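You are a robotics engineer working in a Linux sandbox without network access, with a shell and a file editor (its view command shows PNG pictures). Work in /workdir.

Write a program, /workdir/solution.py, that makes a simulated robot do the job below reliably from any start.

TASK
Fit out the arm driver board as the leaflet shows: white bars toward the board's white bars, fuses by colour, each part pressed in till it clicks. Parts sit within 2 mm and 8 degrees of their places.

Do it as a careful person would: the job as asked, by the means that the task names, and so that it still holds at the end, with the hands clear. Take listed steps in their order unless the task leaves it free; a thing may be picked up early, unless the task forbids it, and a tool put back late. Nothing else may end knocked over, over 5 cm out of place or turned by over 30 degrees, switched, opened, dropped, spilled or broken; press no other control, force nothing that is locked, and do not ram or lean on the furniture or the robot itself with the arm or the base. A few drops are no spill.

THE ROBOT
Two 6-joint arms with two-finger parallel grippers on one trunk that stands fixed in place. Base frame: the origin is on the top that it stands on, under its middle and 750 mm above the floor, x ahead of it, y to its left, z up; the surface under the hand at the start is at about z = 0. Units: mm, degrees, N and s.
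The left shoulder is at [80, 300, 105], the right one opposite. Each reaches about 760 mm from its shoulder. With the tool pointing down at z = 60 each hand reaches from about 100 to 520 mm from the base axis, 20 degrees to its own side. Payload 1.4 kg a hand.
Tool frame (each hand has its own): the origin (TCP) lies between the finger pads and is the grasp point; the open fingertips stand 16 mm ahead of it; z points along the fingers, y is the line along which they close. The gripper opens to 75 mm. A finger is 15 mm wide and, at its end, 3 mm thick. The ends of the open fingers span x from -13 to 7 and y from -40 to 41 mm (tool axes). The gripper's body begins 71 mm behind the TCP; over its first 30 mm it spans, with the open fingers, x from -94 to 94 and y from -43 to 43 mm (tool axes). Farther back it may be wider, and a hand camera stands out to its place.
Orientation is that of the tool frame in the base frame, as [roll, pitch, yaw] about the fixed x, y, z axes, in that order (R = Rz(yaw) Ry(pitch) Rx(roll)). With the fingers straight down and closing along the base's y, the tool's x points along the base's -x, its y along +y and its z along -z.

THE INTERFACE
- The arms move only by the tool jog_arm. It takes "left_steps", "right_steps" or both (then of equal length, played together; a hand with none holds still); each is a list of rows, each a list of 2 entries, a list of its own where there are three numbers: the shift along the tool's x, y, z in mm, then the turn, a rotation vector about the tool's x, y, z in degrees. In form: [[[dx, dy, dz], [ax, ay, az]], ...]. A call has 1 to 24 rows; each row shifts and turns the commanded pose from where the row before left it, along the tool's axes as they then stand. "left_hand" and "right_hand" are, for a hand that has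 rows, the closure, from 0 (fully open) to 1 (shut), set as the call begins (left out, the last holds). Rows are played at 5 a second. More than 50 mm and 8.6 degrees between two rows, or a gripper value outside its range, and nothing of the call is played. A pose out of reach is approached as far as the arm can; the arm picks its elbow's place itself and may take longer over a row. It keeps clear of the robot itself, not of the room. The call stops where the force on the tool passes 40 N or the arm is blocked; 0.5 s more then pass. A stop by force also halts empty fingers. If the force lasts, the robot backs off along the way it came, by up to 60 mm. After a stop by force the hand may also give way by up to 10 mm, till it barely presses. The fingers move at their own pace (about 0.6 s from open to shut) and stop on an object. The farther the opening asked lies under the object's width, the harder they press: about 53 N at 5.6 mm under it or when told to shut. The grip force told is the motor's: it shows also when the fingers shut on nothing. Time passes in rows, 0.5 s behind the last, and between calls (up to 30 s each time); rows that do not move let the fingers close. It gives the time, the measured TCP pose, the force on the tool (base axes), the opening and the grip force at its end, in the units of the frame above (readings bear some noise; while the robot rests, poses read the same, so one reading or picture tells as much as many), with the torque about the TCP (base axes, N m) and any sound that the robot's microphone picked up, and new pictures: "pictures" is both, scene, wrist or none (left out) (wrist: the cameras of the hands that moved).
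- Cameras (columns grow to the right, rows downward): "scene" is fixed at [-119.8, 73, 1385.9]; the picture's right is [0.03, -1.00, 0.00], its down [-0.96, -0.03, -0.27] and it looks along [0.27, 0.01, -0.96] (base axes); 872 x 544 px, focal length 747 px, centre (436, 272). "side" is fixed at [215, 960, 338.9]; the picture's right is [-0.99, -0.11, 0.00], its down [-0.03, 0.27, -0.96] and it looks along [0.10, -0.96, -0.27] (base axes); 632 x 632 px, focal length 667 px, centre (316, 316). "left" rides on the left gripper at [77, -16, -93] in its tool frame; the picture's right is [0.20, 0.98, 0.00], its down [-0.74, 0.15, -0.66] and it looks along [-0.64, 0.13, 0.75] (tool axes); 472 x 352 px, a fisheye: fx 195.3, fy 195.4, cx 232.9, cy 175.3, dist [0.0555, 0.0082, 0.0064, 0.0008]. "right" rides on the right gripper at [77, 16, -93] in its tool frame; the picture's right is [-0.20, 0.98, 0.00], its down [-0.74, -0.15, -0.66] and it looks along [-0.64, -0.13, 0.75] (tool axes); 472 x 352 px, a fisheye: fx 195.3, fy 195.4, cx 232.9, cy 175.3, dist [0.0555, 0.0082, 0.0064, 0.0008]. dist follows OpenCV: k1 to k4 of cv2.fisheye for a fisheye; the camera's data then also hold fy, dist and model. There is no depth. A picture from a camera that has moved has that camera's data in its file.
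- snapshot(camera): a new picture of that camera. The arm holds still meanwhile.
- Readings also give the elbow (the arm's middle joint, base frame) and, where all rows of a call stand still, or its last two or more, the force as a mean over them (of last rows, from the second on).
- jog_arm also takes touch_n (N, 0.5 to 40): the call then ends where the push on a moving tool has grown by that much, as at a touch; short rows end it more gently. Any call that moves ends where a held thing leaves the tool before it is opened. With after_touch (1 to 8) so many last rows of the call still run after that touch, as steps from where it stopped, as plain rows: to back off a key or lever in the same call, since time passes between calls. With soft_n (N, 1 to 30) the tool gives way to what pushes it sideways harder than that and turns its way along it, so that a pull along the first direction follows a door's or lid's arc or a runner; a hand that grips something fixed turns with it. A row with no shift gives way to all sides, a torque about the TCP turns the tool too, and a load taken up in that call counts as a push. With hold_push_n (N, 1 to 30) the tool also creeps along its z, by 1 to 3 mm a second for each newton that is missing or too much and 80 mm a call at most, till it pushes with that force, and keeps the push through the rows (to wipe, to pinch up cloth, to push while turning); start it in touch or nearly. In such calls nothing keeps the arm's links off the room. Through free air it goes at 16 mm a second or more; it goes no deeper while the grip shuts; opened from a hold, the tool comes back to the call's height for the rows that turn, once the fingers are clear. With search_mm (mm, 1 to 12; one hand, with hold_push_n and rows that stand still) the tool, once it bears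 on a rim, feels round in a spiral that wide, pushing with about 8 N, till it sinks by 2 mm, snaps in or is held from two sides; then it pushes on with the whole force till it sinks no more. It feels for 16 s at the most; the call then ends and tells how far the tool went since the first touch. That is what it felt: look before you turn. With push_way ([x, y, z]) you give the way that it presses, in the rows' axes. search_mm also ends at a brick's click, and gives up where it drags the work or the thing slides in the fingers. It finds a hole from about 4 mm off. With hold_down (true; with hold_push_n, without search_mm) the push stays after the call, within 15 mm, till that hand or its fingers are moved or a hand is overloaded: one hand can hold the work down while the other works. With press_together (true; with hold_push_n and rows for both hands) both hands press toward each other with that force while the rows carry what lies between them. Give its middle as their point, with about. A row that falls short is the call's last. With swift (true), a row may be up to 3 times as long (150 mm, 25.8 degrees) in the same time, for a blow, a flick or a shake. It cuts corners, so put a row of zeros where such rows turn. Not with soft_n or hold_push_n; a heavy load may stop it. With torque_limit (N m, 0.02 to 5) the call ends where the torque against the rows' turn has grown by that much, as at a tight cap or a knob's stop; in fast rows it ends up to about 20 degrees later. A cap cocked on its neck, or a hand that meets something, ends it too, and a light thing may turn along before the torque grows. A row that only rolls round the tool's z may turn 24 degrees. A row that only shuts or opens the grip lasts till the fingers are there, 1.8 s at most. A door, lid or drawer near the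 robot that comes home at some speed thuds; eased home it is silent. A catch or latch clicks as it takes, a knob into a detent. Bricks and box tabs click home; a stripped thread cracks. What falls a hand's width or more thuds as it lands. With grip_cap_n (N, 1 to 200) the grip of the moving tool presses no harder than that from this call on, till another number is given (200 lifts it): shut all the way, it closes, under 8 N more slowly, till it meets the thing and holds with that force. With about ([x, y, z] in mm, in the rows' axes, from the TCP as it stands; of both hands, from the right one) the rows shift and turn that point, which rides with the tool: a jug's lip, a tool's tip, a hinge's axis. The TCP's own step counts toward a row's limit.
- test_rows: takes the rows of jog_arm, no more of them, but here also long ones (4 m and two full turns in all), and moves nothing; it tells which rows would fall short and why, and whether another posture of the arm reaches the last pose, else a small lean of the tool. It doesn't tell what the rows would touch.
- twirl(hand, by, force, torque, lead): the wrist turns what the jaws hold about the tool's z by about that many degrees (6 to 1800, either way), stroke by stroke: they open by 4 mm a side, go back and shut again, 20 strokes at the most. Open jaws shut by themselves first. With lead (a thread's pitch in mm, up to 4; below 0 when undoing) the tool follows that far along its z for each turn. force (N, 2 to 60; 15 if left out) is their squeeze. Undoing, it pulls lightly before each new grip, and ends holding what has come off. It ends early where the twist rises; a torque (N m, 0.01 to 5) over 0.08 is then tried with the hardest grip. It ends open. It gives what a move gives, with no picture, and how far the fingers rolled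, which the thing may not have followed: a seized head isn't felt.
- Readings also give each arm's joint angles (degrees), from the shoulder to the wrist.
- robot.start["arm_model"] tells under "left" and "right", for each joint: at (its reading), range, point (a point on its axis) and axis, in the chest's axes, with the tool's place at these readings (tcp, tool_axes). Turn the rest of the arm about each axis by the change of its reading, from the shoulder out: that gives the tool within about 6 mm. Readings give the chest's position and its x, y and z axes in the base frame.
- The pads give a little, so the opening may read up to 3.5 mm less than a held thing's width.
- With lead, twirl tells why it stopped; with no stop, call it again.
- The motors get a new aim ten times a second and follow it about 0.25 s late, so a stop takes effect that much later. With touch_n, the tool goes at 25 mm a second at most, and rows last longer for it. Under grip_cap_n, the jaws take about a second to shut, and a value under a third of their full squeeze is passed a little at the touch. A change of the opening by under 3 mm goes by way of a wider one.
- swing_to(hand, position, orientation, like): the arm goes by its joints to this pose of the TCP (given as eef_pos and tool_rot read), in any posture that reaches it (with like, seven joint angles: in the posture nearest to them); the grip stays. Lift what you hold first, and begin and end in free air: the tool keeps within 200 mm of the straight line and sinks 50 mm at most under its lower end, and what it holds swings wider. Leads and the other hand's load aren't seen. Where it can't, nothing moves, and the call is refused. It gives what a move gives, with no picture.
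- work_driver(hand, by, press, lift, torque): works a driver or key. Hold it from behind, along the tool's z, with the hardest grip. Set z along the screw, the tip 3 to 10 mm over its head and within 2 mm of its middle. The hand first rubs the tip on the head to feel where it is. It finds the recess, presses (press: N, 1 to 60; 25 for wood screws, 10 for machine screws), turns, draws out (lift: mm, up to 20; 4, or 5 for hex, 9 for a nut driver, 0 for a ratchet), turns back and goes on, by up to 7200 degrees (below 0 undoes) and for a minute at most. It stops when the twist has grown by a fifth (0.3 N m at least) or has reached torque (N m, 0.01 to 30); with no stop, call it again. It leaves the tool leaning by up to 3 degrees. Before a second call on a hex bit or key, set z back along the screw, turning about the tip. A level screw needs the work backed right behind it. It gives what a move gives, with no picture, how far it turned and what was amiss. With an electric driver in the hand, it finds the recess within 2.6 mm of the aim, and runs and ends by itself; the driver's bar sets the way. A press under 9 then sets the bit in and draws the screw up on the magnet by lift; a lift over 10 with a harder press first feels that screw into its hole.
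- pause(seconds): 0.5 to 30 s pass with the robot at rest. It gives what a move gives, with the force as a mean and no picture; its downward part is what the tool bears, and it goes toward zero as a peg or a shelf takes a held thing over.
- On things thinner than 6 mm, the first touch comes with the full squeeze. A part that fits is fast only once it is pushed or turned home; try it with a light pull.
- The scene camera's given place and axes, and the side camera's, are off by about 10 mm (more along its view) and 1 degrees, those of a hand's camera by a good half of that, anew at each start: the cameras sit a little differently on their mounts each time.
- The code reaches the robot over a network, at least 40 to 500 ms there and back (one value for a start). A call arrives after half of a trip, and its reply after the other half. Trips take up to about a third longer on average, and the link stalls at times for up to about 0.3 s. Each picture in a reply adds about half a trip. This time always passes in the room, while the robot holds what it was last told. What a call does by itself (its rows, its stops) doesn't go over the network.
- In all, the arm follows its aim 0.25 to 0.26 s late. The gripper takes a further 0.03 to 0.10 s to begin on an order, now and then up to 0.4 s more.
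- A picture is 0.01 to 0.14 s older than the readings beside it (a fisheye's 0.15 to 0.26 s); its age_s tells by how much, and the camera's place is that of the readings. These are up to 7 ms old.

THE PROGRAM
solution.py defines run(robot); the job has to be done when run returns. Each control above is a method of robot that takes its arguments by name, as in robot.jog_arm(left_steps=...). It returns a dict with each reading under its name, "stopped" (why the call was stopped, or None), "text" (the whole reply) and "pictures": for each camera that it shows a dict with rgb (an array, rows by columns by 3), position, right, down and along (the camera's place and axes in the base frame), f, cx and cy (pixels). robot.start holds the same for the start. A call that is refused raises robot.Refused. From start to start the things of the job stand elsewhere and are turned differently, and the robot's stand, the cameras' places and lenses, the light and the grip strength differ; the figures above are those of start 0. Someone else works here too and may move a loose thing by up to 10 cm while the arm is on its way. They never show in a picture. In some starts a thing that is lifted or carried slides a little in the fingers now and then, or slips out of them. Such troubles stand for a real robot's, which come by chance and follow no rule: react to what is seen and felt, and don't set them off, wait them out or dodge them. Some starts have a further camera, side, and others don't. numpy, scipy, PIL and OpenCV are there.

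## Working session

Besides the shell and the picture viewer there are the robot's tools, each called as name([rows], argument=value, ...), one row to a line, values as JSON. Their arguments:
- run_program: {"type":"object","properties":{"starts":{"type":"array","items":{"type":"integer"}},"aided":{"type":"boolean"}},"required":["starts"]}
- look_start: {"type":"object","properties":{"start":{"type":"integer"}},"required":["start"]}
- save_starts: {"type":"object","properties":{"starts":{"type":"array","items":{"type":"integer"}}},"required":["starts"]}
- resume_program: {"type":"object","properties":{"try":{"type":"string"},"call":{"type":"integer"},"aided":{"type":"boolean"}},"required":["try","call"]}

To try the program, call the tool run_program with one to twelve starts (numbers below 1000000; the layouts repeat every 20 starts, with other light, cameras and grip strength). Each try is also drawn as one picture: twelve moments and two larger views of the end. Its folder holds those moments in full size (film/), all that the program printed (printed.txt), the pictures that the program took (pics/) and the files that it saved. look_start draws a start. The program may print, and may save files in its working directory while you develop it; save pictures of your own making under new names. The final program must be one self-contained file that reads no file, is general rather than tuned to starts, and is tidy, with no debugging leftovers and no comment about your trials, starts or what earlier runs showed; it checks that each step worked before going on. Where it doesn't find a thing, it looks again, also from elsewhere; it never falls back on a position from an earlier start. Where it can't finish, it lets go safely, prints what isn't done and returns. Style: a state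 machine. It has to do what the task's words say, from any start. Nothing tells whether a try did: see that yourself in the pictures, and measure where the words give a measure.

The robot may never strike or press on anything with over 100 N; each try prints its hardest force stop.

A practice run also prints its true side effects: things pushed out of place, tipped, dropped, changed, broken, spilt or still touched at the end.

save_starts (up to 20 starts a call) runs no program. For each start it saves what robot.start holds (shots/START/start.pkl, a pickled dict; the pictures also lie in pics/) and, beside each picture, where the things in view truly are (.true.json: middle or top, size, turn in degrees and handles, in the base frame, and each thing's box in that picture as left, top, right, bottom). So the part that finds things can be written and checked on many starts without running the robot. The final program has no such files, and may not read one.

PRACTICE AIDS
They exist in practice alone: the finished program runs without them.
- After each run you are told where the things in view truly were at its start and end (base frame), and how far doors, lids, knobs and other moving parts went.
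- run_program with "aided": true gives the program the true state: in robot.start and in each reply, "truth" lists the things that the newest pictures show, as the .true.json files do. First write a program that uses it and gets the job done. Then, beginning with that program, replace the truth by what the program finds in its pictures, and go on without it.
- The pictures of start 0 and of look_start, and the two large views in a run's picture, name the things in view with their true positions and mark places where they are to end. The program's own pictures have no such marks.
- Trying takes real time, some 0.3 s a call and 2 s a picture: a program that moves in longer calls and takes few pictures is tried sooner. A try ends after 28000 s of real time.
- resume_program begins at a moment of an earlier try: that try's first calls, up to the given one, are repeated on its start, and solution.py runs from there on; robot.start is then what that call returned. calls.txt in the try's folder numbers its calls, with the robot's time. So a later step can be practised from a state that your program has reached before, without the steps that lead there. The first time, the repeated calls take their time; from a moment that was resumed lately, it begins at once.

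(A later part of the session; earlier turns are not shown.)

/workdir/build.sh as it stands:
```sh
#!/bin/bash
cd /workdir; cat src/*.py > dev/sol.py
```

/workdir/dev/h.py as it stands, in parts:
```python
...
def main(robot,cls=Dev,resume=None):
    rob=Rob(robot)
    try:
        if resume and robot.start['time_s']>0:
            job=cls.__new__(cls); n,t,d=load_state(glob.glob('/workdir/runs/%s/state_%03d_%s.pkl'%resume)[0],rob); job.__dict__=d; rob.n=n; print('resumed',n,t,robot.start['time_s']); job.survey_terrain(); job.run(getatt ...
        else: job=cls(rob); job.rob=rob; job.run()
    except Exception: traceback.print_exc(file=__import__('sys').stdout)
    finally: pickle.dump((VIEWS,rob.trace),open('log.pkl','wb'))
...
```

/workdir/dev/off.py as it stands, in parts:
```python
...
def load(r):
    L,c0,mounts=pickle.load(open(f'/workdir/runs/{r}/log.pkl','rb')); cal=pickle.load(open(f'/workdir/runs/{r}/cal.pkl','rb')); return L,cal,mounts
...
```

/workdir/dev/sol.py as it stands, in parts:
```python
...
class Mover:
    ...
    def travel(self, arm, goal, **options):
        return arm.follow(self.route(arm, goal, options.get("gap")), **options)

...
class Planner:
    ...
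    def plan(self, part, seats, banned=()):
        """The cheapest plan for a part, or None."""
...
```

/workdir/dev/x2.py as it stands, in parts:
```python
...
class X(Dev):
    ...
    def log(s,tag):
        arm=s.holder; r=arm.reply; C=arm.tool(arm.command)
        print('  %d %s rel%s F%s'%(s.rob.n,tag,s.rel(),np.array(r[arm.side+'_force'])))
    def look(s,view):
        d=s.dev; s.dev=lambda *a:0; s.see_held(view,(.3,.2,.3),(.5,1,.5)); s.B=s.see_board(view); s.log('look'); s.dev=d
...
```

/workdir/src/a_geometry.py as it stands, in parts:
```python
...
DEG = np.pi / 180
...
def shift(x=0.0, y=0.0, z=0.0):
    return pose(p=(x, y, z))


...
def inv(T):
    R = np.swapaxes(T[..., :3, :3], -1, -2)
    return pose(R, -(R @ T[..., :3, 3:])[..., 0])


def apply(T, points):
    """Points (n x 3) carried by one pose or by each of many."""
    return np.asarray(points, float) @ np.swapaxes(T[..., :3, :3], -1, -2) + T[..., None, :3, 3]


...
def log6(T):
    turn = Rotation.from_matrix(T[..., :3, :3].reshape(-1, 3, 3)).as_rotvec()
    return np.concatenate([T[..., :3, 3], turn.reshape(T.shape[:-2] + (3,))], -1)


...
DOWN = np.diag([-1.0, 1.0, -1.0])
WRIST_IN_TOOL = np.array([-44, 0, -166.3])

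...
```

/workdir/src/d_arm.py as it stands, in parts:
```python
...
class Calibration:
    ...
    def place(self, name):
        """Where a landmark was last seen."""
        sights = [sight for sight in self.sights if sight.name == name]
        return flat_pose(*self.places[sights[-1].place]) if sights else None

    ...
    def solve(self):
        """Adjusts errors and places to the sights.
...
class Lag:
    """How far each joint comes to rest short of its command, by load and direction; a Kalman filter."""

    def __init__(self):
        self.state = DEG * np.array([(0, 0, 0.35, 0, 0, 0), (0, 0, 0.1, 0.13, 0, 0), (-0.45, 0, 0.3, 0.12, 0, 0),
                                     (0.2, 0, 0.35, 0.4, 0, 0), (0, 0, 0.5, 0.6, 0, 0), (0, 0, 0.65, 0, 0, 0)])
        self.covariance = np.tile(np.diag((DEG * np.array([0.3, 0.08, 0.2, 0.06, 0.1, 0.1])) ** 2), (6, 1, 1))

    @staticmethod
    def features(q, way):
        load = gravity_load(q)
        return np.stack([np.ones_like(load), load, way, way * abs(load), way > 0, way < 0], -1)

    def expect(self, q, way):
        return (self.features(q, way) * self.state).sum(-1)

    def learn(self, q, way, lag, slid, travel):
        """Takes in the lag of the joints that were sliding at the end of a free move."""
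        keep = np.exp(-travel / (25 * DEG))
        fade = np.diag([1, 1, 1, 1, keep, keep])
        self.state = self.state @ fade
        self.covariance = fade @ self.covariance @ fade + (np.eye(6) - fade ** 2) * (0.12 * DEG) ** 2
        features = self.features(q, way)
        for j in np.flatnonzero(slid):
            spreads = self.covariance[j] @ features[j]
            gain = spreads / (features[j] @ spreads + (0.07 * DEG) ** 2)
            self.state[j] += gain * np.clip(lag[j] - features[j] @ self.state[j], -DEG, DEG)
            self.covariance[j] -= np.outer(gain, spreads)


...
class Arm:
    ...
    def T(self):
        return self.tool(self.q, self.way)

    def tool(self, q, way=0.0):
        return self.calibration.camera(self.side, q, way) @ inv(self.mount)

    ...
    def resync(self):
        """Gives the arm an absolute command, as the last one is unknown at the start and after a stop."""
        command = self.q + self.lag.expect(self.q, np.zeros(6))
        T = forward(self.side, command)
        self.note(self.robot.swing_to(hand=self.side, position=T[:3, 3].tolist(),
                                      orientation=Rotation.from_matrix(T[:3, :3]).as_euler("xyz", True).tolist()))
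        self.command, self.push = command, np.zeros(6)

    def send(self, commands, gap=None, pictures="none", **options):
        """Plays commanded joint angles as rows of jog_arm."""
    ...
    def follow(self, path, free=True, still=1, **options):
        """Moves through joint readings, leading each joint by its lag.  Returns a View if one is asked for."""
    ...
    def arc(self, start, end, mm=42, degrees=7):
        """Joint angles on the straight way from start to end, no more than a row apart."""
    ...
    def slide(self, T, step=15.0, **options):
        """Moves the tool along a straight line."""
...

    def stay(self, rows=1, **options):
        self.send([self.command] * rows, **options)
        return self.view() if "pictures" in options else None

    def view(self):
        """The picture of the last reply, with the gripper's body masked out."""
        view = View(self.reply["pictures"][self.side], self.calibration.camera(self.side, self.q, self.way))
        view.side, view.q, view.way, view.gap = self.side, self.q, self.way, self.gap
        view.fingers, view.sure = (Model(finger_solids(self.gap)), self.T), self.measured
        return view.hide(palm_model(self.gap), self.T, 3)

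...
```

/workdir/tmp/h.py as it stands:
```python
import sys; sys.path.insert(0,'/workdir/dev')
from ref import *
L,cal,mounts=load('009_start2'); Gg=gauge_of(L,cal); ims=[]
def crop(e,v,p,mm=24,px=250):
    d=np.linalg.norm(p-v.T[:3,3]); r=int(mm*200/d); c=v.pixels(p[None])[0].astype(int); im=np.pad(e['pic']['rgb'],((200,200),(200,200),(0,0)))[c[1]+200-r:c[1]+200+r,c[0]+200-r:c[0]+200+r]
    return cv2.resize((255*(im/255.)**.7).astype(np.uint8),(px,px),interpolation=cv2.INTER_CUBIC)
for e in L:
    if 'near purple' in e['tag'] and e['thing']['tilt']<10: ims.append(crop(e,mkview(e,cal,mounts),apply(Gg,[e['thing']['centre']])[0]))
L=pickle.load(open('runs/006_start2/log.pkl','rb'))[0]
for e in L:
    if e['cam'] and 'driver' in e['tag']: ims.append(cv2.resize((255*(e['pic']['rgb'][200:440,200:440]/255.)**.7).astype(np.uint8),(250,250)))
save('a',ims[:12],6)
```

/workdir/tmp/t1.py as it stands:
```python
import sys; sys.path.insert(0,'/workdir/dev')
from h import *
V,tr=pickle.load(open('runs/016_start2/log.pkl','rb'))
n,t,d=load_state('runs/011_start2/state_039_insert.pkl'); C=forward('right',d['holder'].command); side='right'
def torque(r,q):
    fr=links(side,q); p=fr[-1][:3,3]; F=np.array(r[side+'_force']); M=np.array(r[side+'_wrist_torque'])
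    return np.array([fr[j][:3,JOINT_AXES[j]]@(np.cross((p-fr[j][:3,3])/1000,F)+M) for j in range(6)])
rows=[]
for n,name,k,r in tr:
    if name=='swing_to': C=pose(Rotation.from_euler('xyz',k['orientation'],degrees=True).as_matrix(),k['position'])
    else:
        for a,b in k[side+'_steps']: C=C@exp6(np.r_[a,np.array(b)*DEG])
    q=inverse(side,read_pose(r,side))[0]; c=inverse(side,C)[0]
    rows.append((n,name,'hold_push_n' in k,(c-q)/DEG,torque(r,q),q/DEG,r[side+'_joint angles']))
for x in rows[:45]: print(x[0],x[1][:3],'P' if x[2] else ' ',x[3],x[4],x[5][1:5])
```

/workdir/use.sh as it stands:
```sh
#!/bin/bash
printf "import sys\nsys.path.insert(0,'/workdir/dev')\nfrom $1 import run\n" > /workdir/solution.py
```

resume_program(try="011_start2", call=39)

```text
start 2: the program ran to its end; ended at 297 s after 71 calls; force stops 0; side effects: hub driver1 is still touched; picture: runs/017_start2/film.png
truly, at the start (base frame, mm): arm driver board middle [313.0, -55.0, 13.0], turned -100.0 degrees; purple driver module middle [337.0, 58.0, 12.0], turned -91.0 degrees; purple driver module middle [180.0, -68.0, 14.0], turned -137.0 degrees; purple driver module middle [311.0, 299.0, 18.0], turned -180.0 degrees; purple driver module middle [260.0, 193.0, 19.0], turned 169.0 degrees; black processor module middle [476.0, 144.0, 12.0], turned -119.0 degrees; blue display module middle [422.0, 348.0, 13.0], turned -17.0 degrees; orange relay middle [480.0, -14.0, 17.0], turned 120.0 degrees; green terminal plug middle [444.0, -206.0, 16.0], turned -13.0 degrees; orange relay middle [191.0, -355.0, 17.0], turned 115.0 degrees; green terminal plug middle [326.0, -397.0, 16.0], turned -90.0 degrees; red fuse middle [235.0, -342.0, 6.0], turned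 83.0 degrees; blue fuse middle [217.0, -427.0, 11.0], turned 90.0 degrees; yellow fuse middle [185.0, -250.0, 2.0], turned 38.0 degrees; fuses and relays tray middle [360.0, -325.0, 21.0], turned -90.0 degrees; modules tray middle [360.0, 225.0, 21.0], turned -90.0 degrees
truly, at the end (base frame, mm): arm driver board middle [313.0, -55.0, 13.0], turned -100.0 degrees; purple driver module middle [337.0, 58.0, 12.0], turned -91.0 degrees; purple driver module middle [373.0, -48.0, 131.0], turned -98.0 degrees; purple driver module middle [311.0, 299.0, 18.0], turned -180.0 degrees; purple driver module middle [260.0, 193.0, 19.0], turned 169.0 degrees; black processor module middle [476.0, 144.0, 12.0], turned -119.0 degrees; blue display module middle [422.0, 348.0, 13.0], turned -17.0 degrees; orange relay middle [480.0, -14.0, 17.0], turned 120.0 degrees; green terminal plug middle [444.0, -206.0, 16.0], turned -13.0 degrees; orange relay middle [191.0, -355.0, 17.0], turned 115.0 degrees; green terminal plug middle [326.0, -397.0, 16.0], turned -90.0 degrees; red fuse middle [235.0, -342.0, 6.0], turned 83.0 degrees; blue fuse middle [217.0, -427.0, 11.0], turned 90.0 degrees; yellow fuse middle [185.0, -250.0, 2.0], turned 38.0 degrees; blue t-shirt middle [311.0, 522.0, 28.0], its own corners (two of the hem, then the upper outer ends) [[252.0, 470.0, 2.0], [290.0, 558.0, 1.0], [369.0, 458.0, 1.0], [327.0, 475.0, 37.0]], the middle of its top edge [335.0, 485.0, 29.0], 22% lying open; driver board leaflet middle [621.0, -54.0, 133.0], turned -89.0 degrees
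resumed 39 173.2 173.2
[39 173s cpu 1] insert driver
1.0 0.3 2 1 mean [-1.73  0.64 -1.3 ] sd [0.92 0.92 2.42] q [ 0.15  0.01  0.21  0.22 -0.13 -0.  ] [0.17 0.13 0.48 0.21 0.15 0.13]
1.0 0.7 2 1 mean [-1.22 -0.02 -0.71] sd [0.41 0.88 0.76] q [ 0.09 -0.14  0.3   0.02 -0.24 -0.11] [0.14 0.09 0.26 0.19 0.13 0.23]
1.0 1.3 2 1 mean [-1.05  0.7  -2.87] sd [0.66 0.44 0.96] q [ 0.2   0.    0.58 -0.23 -0.27 -0.23] [0.1  0.18 0.32 0.32 0.15 0.08]
1.0 2.2 2 1 mean [-0.43  0.79 -4.3 ] sd [0.51 0.95 1.04] q [ 0.22  0.39  0.34 -0.1  -0.3  -0.23] [0.15 0.16 0.34 0.24 0.11 0.19]
1.0 0.7 1 0 mean [-0.39  0.54 -1.53] sd [1.41 0.71 1.35] q [ 0.18  0.14  0.1   0.03 -0.25 -0.09] [0.11 0.25 0.42 0.2  0.05 0.11]
-1.0 0.3 2 1 mean [ 1.77  1.22 -0.75] sd [0.83 1.23 1.04] q [ 0.26  0.41 -0.41 -0.02 -0.21 -0.09] [0.16 0.17 0.41 0.22 0.09 0.12]
-1.0 0.7 2 1 mean [ 0.83  1.33 -0.07] sd [0.71 1.06 0.79] q [ 0.23  0.18 -0.23 -0.02 -0.06  0.11] [0.15 0.21 0.29 0.17 0.07 0.22]
-1.0 1.3 2 1 mean [1.14 2.8  0.05] sd [0.64 0.91 0.66] q [ 0.42  0.05 -0.05 -0.28 -0.06 -0.07] [0.17 0.2  0.25 0.16 0.15 0.1 ]
-1.0 2.2 2 1 mean [ 0.5   1.01 -0.01] sd [0.88 0.59 1.03] q [ 0.17 -0.05  0.09 -0.25 -0.04  0.1 ] [0.09 0.23 0.4  0.27 0.08 0.16]
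-1.0 0.7 1 0 mean [ 1.89 -0.16 -1.05] sd [1.23 0.76 2.21] q [ 0.02  0.24 -0.07 -0.34 -0.1  -0.04] [0.13 0.2  0.39 0.2  0.18 0.16]
```

```bash
cd /workdir; cat >> tmp/t1.py <<'E'
print()
for x in rows[1:10]+rows[25:31]: print(x[0],x[5],x[6])
E
python3 tmp/t1.py | tail -15
```

```text
41 [ 33.96  40.37 -25.56  -9.97   3.8  -45.46] [33.9, 40.5, 0.0, 64.3, 80.1, 86.2, 45.4]
42 [ 34.01  40.5  -25.76 -10.56   3.47 -45.95] [34.0, 40.5, 0.0, 64.2, 79.5, 86.5, 45.9]
43 [ 34.06  40.63 -25.96  -9.59   3.03 -46.35] [34.1, 40.6, 0.0, 64.2, 80.3, 87.0, 46.4]
44 [ 34.17  40.5  -25.72 -10.28   2.91 -46.8 ] [34.2, 40.5, 0.0, 64.2, 79.8, 87.1, 46.8]
45 [ 34.12  40.67 -26.05  -9.7    2.8  -47.02] [34.1, 40.6, 0.0, 64.2, 80.2, 87.2, 47.0]
46 [ 34.03  40.54 -25.83 -10.26   2.95 -46.46] [34.0, 40.5, 0.0, 64.2, 79.7, 87.1, 46.4]
47 [ 34.02  40.58 -25.85  -9.58   3.25 -46.4 ] [34.0, 40.5, 0.0, 64.2, 80.4, 86.7, 46.4]
48 [ 34.12  41.97 -25.92  -9.57   3.51 -46.38] [34.1, 42.0, 0.0, 64.1, 80.4, 86.6, 46.4]
49 [ 34.14  41.99 -25.95  -9.56   3.51 -46.4 ] [34.1, 42.0, 0.0, 64.1, 80.4, 86.6, 46.4]
65 [ 33.91  39.35 -24.82 -10.96   3.51 -45.69] [33.9, 39.3, 0.0, 65.2, 79.0, 86.5, 45.7]
66 [ 33.9   39.45 -24.67 -11.08   4.36 -45.58] [33.9, 39.5, 0.0, 65.3, 79.0, 85.6, 45.5]
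67 [ 33.98  39.46 -24.69 -11.29   4.3  -44.78] [34.0, 39.5, 0.0, 65.3, 78.8, 85.7, 44.8]
68 [ 34.02  41.24 -24.75 -10.89   4.17 -44.76] [34.0, 41.4, 0.0, 65.1, 79.2, 85.8, 44.8]
69 [ 34.04  41.25 -24.77 -10.88   4.17 -44.77] [34.0, 41.4, 0.0, 65.1, 79.2, 85.8, 44.8]
70 [ 33.74  40.24 -22.8  -12.62   5.09 -44.84] [33.8, 40.2, 0.0, 67.2, 77.4, 84.9, 44.8]
```

```bash
cd /workdir; python3 - <<'E'
s=open('src/d_arm.py').read()
s=s.replace("gain = spreads / (features[j] @ spreads + (0.07 * DEG) ** 2)","gain = spreads / (features[j] @ spreads + self.NOISE[j] ** 2)")
s=s.replace('''a Kalman filter."""

''','''a Kalman filter."""

    NOISE = DEG * np.array([0.11, 0.16, 0.25, 0.2, 0.12, 0.14])

''')
s=s.replace('''    def stay(self, rows=1''','''    def miss(self, T, point):
        """The turns of shoulder and wrist that would bring a point of the tool to its place and yaw at T."""
        now, joints = self.T, np.eye(6)[[1, 3, 4, 5]]

        def offset(other):
            return np.concatenate([apply(other, [point])[..., 0, :] - apply(now, [point])[0], log6(other @ inv(now))[..., 5:]], -1)

        return np.linalg.solve(offset(self.tool(self.q + 1e-3 * joints, self.way)).T * 1e3, offset(T)) @ joints

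    def trim(self, T, point, mm):
        """Sets the wrist so that the shoulder alone will bring the point to its place.

        The joints stick and slip by chance, so each backs off and comes again till it rests near enough.
        """
        for attempt in range(8):
            turns = self.miss(T, point)
            off = abs(turns) > (np.inf, np.inf, np.inf, mm / 240, mm / 170, 0.8 * DEG) * np.array(1 + 0.15 * attempt)
            print("      trim", (turns * (0, 0, 0, 240, 170, 57))[3:]) #DEV
            if not off.any():
                break
            goal, way = self.q + turns, np.where(turns < 0, -1, 1) * off
            back = np.minimum(goal * way - 0.6 * DEG, self.q * way) * way + self.lag.expect(goal, -way)
            commands = [back, back] + [goal + self.lag.expect(goal, way)] * 2
            self.send([np.where(off, command, self.command) for command in commands])
            self.way, self.push = np.where(off, way, self.way), np.where(off, way, self.push)
            self.lag.learn(self.q, way, self.command - self.q, off, 0)

    def lower(self, angle, **options):
        """Turns the shoulder alone, which takes the tool down along a line that is known exactly."""
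        way = np.sign(angle)
        goal = self.command + SHOULDER * (self.q + angle + self.lag.expect(self.q, way * SHOULDER) - self.command)
        self.send([*np.linspace(self.command, goal, 3 + int(abs(angle) / DEG))[1:], goal], **options)
        self.way[1] = self.push[1] = way
        return self.view() if "pictures" in options else None

    def stay(self, rows=1''')
open('src/d_arm.py','w').write(s)
s=open('src/a_geometry.py').read()
s=s.replace("WRIST_IN_TOOL =","SHOULDER = np.eye(6)[1]\nWRIST_IN_TOOL =")
open('src/a_geometry.py','w').write(s)
E
./build.sh; cat > dev/x3.py <<'E'
from x2 import *
class Y(X):
    def insert(s):
        arm=s.holder; s.B=s.world.place(s.world.board); s.plan.goal=s.plan.goal@shift(z=2); T=lambda x,y,h:s.B@s.plan.goal@shift(x,y,h)@inv(s.held)
        s.look(s.mover.travel(arm,arm.joints(T(0,0,35))[0],still=2,pictures='wrist'))
        way=(arm.T[:3,:3].T@-s.B[:3,2]).tolist()
        for k,(x,y) in enumerate(((0,0),(0,0),(0,0),(0,0),(1,0),(-1,0),(0,1),(0,-1),(1.7,0),(-1.7,0),(0,2),(0,-1.7))):
            print('TARGET',x,y); so=sys.stdout; sys.stdout=io.StringIO(); n=s.rob.n
            q=arm.joints(T(x,y,5))[0]; s.look(arm.follow(arm.arc(arm.q,q-SHOULDER*.9*DEG,12),still=2,pictures='wrist'))
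            arm.trim(T(x,y,5),s.held[:3,3],.4); sys.stdout=so; s.look(arm.stay(1,pictures='wrist')); m=arm.miss(T(x,y,5),s.held[:3,3]); print('    hops',s.rob.n-n-2,'miss',(m*(0,400,0,240,170,57))[[1,3,4,5]])
            if k not in (1,3): arm.lower(m[1]+.2*DEG); s.log('low')
            arm.stay(12,hold_push_n=16,push_way=way); s.log('push')
            arm.resync(); arm.slide(shift(z=22)@arm.T,free=False)
import sys
def run(robot): main(robot,Y,('011_start2',39,'insert'))
E
./use.sh x3
```

```text
(no output)
```

resume_program(try="011_start2", call=39)

```text
start 2: the program ran to its end; ended at 388 s after 125 calls; force stops 0; side effects: hub driver1 is still touched; picture: runs/018_start2/film.png
truly, at the start (base frame, mm): arm driver board middle [313.0, -55.0, 13.0], turned -100.0 degrees; purple driver module middle [337.0, 58.0, 12.0], turned -91.0 degrees; purple driver module middle [180.0, -68.0, 14.0], turned -137.0 degrees; purple driver module middle [311.0, 299.0, 18.0], turned -180.0 degrees; purple driver module middle [260.0, 193.0, 19.0], turned 169.0 degrees; black processor module middle [476.0, 144.0, 12.0], turned -119.0 degrees; blue display module middle [422.0, 348.0, 13.0], turned -17.0 degrees; orange relay middle [480.0, -14.0, 17.0], turned 120.0 degrees; green terminal plug middle [444.0, -206.0, 16.0], turned -13.0 degrees; orange relay middle [191.0, -355.0, 17.0], turned 115.0 degrees; green terminal plug middle [326.0, -397.0, 16.0], turned -90.0 degrees; red fuse middle [235.0, -342.0, 6.0], turned 83.0 degrees; blue fuse middle [217.0, -427.0, 11.0], turned 90.0 degrees; yellow fuse middle [185.0, -250.0, 2.0], turned 38.0 degrees; fuses and relays tray middle [360.0, -325.0, 21.0], turned -90.0 degrees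; modules tray middle [360.0, 225.0, 21.0], turned -90.0 degrees
truly, at the end (base frame, mm): arm driver board middle [317.0, -61.0, 13.0], turned -103.0 degrees; purple driver module middle [337.0, 58.0, 12.0], turned -91.0 degrees; purple driver module middle [363.0, -49.0, 52.0], turned -102.0 degrees; purple driver module middle [311.0, 299.0, 18.0], turned -180.0 degrees; purple driver module middle [260.0, 193.0, 19.0], turned 169.0 degrees; black processor module middle [476.0, 144.0, 12.0], turned -119.0 degrees; blue display module middle [422.0, 348.0, 13.0], turned -17.0 degrees; orange relay middle [480.0, -14.0, 17.0], turned 120.0 degrees; green terminal plug middle [444.0, -206.0, 16.0], turned -13.0 degrees; orange relay middle [191.0, -355.0, 17.0], turned 115.0 degrees; green terminal plug middle [326.0, -397.0, 16.0], turned -90.0 degrees; red fuse middle [235.0, -342.0, 6.0], turned 83.0 degrees; blue fuse middle [217.0, -427.0, 11.0], turned 90.0 degrees; yellow fuse middle [185.0, -250.0, 2.0], turned 38.0 degrees; blue t-shirt middle [311.0, 522.0, 28.0], its own corners (two of the hem, then the upper outer ends) [[252.0, 470.0, 2.0], [290.0, 558.0, 1.0], [369.0, 458.0, 1.0], [327.0, 475.0, 37.0]], the middle of its top edge [335.0, 485.0, 29.0], 22% lying open; driver board leaflet middle [621.0, -54.0, 133.0], turned -89.0 degrees
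 0 0
  74 look rel[-2.29  1.29 12.36  0.77  1.19 -0.08] F[3.  1.1 0.5]
    hops 3 miss [ 7.74  1.05 -0.57  0.09]
  75 push rel[-3.04  0.74  4.74  2.12  2.72 -0.08] F[ 4.5  1.1 16.4]
TARGET 1 0
  80 look rel[-0.03  1.35 12.01  1.19  0.4   0.17] F[-5.7 -5.2 -1. ]
    hops 1 miss [ 7.48  0.49  0.15 -0.16]
  81 low rel[ 0.1   0.83  5.77  0.48 -0.15  0.03] F[-6.7 -4.6 -0.8]
   ! 82 heard : snap
  82 push rel[-0.62  0.91 -1.26  1.29  0.7   0.05] F[ 5.2  2.6 16.2]
   ! 84 heard : pop
TARGET -1 0
  93 look rel[-0.17 -0.35  6.71  0.16 -0.47 -0.21] F[-1.7 -1.5  0.6]
    hops 7 miss [ 1.68 -1.14  0.43  0.21]
  94 low rel[-0.16 -0.34  6.41  0.16 -0.48 -0.11] F[ 0.6 -0.1  2.2]
   ! 95 heard : snap
  95 push rel[-0.19 -0.13 -0.84  0.78  0.38 -0.28] F[ 4.3  1.7 16.1]
   ! 97 heard : pop
TARGET 0 1
  106 look rel[-0.19  2.02  6.26  0.77  0.37  0.98] F[-4.8 -3.6  0.1]
    hops 7 miss [ 1.52  1.04  0.03 -0.98]
  107 low rel[-0.15  1.37  5.22  0.48  0.28  0.89] F[-4.6 -3.6  1.5]
   ! 108 heard : snap
  108 push rel[-1.18  0.97 -1.01  0.99  1.45  0.81] F[ 5.   2.  17.2]
TARGET 0 -1
  119 look rel[-1.26 -0.88 11.68  0.48 -0.25 -0.39] F[-2.6 -3.  -0.8]
    hops 7 miss [ 6.85 -0.35 -0.47  0.39]
  120 low rel[ 0.05 -1.55  5.53 -0.14 -1.09 -0.41] F[-2.9 -1.7  0.5]
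  121 push rel[-0.63 -1.9   3.57  0.41  0.45 -0.73] F[ 5.7  1.8 16.7]
TARGET 1.7 0
  131 look rel[1.46 0.92 8.88 0.8  0.27 0.44] F[2.7 2.3 0. ]
    hops 6 miss [ 4.2   0.29  0.24 -0.43]
  132 low rel[0.39 0.24 5.62 0.37 0.34 0.45] F[-4.4 -1.9  1.7]
   ! 133 heard : snap
  133 push rel[-0.32 -0.38 -0.87  0.39  1.33  0.18] F[ 4.6  1.8 16.4]
   ! 135 heard : pop
TARGET -1.7 0
  138 look rel[-2.12  0.28  8.48  0.19  0.41  0.03] F[-2.1 -1.4  0.9]
    hops 1 miss [ 3.61 -0.12 -0.08 -0.03]
  139 low rel[-2.57  0.55  6.36  0.09  0.41  0.13] F[-0.3 -0.7  4.2]
  140 push rel[-2.59  0.18  5.    0.81  1.16  0.08] F[ 5.2  1.7 16.4]
TARGET 0 2
  149 look rel[-0.16  1.45  6.91  0.48 -0.03  0.06] F[-1.1  0.4  1.6]
    hops 5 miss [ 1.8  -0.52 -0.47 -0.07]
  150 low rel[ 0.1   1.71  6.41  0.48 -0.03  0.06] F[-2.5  0.1  2.4]
   ! 151 heard : snap
  151 push rel[-0.38 -0.29 -0.6   0.51  0.85 -0.1 ] F[ 4.2  1.8 16.4]
   ! 153 heard : pop
TARGET 0 -1.7
  160 look rel[-0.01 -0.72  9.11  0.41  0.04  0.32] F[-1.4 -1.8 -0.4]
    hops 5 miss [ 4.49  0.08  0.48 -0.31]
  161 low rel[-0.2  -0.91  5.56  0.11 -0.14  0.34] F[-2.4 -0.8  2.5]
   ! 162 heard : snap
  162 push rel[-0.26 -0.49 -1.    0.73  0.62  0.18] F[ 4.9  1.2 16.6]
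   ! 164 heard : pop
```

```bash
cd /workdir; head -32 runs/018_start2/printed.txt
```

```text
resumed 39 173.2 173.2
[39 173s cpu 1] insert driver
  40 look rel[-0.82  0.03 34.33  1.06 -0.13 -0.91] F[-7.5 -4.7 -3. ]
TARGET 0 0
  47 look rel[-0.59  0.81 11.23  0.92  0.66  0.53] F[4.6 2.7 0.2]
    hops 5 miss [ 6.55  0.18 -0.1  -0.52]
  48 low rel[-0.3  -0.87  5.87  0.17  0.07  0.5 ] F[-0.7 -0.8  1.8]
  49 push rel[-1.31 -2.7   3.47 -0.17  2.04  0.04] F[ 6.6  2.7 16.1]
TARGET 0 0
  54 look rel[-1.83  0.61  8.06 -0.45  1.08 -0.57] F[-1.  -1.   0.4]
    hops 1 miss [ 3.21  0.76 -0.5   0.57]
  55 push rel[-3.49  0.56  5.47  0.59  2.39 -0.49] F[ 5.5  0.7 17. ]
TARGET 0 0
  65 look rel[-0.18 -1.02  5.66 -0.51  0.42 -0.11] F[ 0.9 -0.7  3.3]
    hops 6 miss [ 0.37 -0.69 -0.68  0.1 ]
  66 low rel[-0.15 -0.92  5.44 -0.51  0.32 -0.1 ] F[ 0.  -0.4  3.3]
   ! 67 heard : snap
  67 push rel[-0.34 -0.33 -0.23  0.2   0.97 -0.16] F[ 4.9  1.3 16.3]
   ! 69 heard : pop
TARGET 0 0
  74 look rel[-2.29  1.29 12.36  0.77  1.19 -0.08] F[3.  1.1 0.5]
    hops 3 miss [ 7.74  1.05 -0.57  0.09]
  75 push rel[-3.04  0.74  4.74  2.12  2.72 -0.08] F[ 4.5  1.1 16.4]
TARGET 1 0
  80 look rel[-0.03  1.35 12.01  1.19  0.4   0.17] F[-5.7 -5.2 -1. ]
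    hops 1 miss [ 7.48  0.49  0.15 -0.16]
  81 low rel[ 0.1   0.83  5.77  0.48 -0.15  0.03] F[-6.7 -4.6 -0.8]
   ! 82 heard : snap
  82 push rel[-0.62  0.91 -1.26  1.29  0.7   0.05] F[ 5.2  2.6 16.2]
   ! 84 heard : pop
TARGET -1 0
  93 look rel[-0.17 -0.35  6.71  0.16 -0.47 -0.21] F[-1.7 -1.5  0.6]
```

```bash
cd /workdir
ls shots | tr '\n' ' '; ls shots/0 shots/0/pics; cat tmp/p.py; python3 - <<'E'
import json,glob
for s in range(20):
    T={}
    for f in glob.glob(f'/workdir/shots/{s}/pics/*.true.json'):
        d=json.load(open(f)); d=d if isinstance(d,list) else d.get('things',d)
        for t in d: T[(t['name'],tuple(t.get('centre',())))]=t
    print(s,len(T),[(t['name'][:3],*map(int,t['centre']),int(t['yaw']),t['tilt']) for t in T.values() if t['name'].endswith(' fuse')])
E
```

```text
0 1 10 11 12 13 14 15 16 17 18 19 2 3 4 5 6 7 8 9 shots/0:
pics
start.pkl

shots/0/pics:
000_left.json
000_left.png
000_left.true.json
000_right.json
000_right.png
000_right.true.json
000_scene.json
000_scene.png
000_scene.true.json
000_side.json
000_side.png
000_side.true.json
import sys; sys.path.insert(0,'/workdir/dev')
from off import *
import os
class FR:
    start=pickle.load(open(__import__('glob').glob('/workdir/shots/*/start.pkl')[0],'rb'))
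def desc(p):
    if p is None: return 'NONE'
    h=lambda x:'%s w%.0f g%.0f c%.1f'%(x.arm.side[0],x.grasp.width,x.gap-x.grasp.width,x.cost)
    return '%.1f %s | %s | %s'%(p.cost,'hand' if p.station is not None else 'seat' if p.seat else 'down %s'%p.goal[:2,3].round(),h(p.pick),h(p.put))
if __name__=='__main__':
  for r in [RUNS[int(a)] for a in sys.argv[1:]]:
    L,cal,mounts=load(r); W=World(cal); f=f'tmp/W_{r}.pkl'
    if not os.path.exists(f):
        V=[mkview(e,cal,mounts) for e in L if e['tag'] in('survey','board','tray')]; W.leaflet=find_leaflet(V); lo,hi=W.sides(); W.spot_parts(V,(70,620),(lo-80,hi+80)); pickle.dump((W.leaflet,[(p.kind.name,p.T) for p in W.parts]),open(f,'wb'))
    W.leaflet,ps=pickle.load(open(f,'rb')); K={k.name:k for k in W.kinds}; W.parts=[Part(K[n],T,1,True) for n,T in ps]
    mv=Mover(FR,cal); pl=Planner(mv,W); print(r,W.place(W.board)[:2,3],{k.name:len(k.grasps) for k in W.kinds[:0]})
    for a in mv.arms: a.mount=mounts[a.side]
    for seat in W.seats:
        p=[p for p in W.parts if p.kind is seat.kind][0]; m=p.middle; m[2]=0; ter=mv.terrain=W.terrain(p); p.T=shift(z=ter.floor[ter.cells(m)]-apply(p.T,p.kind.corners)[:,2].min())@p.T
        t0=time.time(); P=pl.plan(p,[seat]); print('  ',seat.kind.name[:6],p.middle[:2].round(),'%.0f'%(np.arccos(p.T[2,2])/DEG),desc(P),'%.1fs'%(time.time()-t0),flush=True)
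        W.parts.remove(p); seat.taken=True; W.model_board()
0 16 [('red', 232, -121, 6, -131, 87), ('blu', 235, -298, 6, -1, 87), ('yel', 314, -67, 6, 132, 87)]
1 16 [('red', 229, -186, 6, -43, 87), ('blu', 229, -276, 6, -76, 87), ('yel', 181, -150, 2, -128, 87)]
2 16 [('red', 235, -342, 6, 83, 87), ('blu', 217, -427, 11, 90, 116), ('yel', 185, -250, 2, 38, 87)]
3 16 [('red', 347, -460, 6, -59, 87), ('blu', 173, -369, 2, 43, 87), ('yel', 239, -458, 6, 118, 87)]
4 16 [('red', 229, -427, 6, 147, 87), ('blu', 159, -479, 2, -66, 87), ('yel', 180, -315, 2, 82, 87)]
5 16 [('red', 206, -288, 6, 91, 87), ('blu', 208, -352, 6, -180, 87), ('yel', 241, -170, 6, -55, 87)]
6 16 [('red', 177, -291, 2, -81, 87), ('blu', 255, -346, 6, 61, 87), ('yel', 184, -154, 2, 45, 87)]
7 16 [('red', 200, -483, 6, 10, 87), ('blu', 277, -583, 6, -132, 87), ('yel', 199, -411, 6, 167, 87)]
8 16 [('red', 304, -393, 6, 6, 87), ('blu', 153, -449, 2, 139, 87), ('yel', 229, -364, 6, 81, 87)]
9 16 [('red', 252, -339, 6, -17, 87), ('blu', 184, -367, 2, -7, 87), ('yel', 223, -188, 6, -178, 87)]
10 16 [('red', 230, -494, 6, 27, 87), ('blu', 275, -596, 6, -102, 87), ('yel', 288, -439, 6, 76, 87)]
11 16 [('red', 160, -233, 2, -71, 87), ('blu', 223, -373, 10, 118, 110), ('yel', 247, -169, 6, -124, 87)]
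12 16 [('red', 217, -219, 6, -86, 87), ('blu', 230, -285, 6, 43, 87), ('yel', 229, -172, 6, -44, 87)]
13 16 [('red', 299, -409, 6, 93, 87), ('blu', 237, -446, 6, -153, 87), ('yel', 252, -271, 6, 113, 87)]
14 16 [('red', 279, -390, 6, -179, 87), ('blu', 159, -435, 2, 134, 87), ('yel', 205, -244, 8, -90, 131)]
15 16 [('red', 223, -223, 6, 162, 87), ('blu', 251, -295, 6, 31, 87), ('yel', 169, -175, 2, 159, 87)]
16 16 [('red', 249, -223, 6, 9, 87), ('blu', 272, -287, 6, 69, 87), ('yel', 247, -159, 6, -169, 87)]
17 16 [('red', 230, -370, 6, -119, 87), ('blu', 271, -494, 6, -61, 87), ('yel', 239, -320, 6, 158, 87)]
18 16 [('red', 175, -239, 2, 22, 87), ('blu', 243, -345, 6, -135, 87), ('yel', 252, -178, 6, 2, 87)]
19 16 [('red', 173, -359, 2, 15, 87), ('blu', 201, -421, 7, -104, 122), ('yel', 234, -308, 6, -76, 87)]
```

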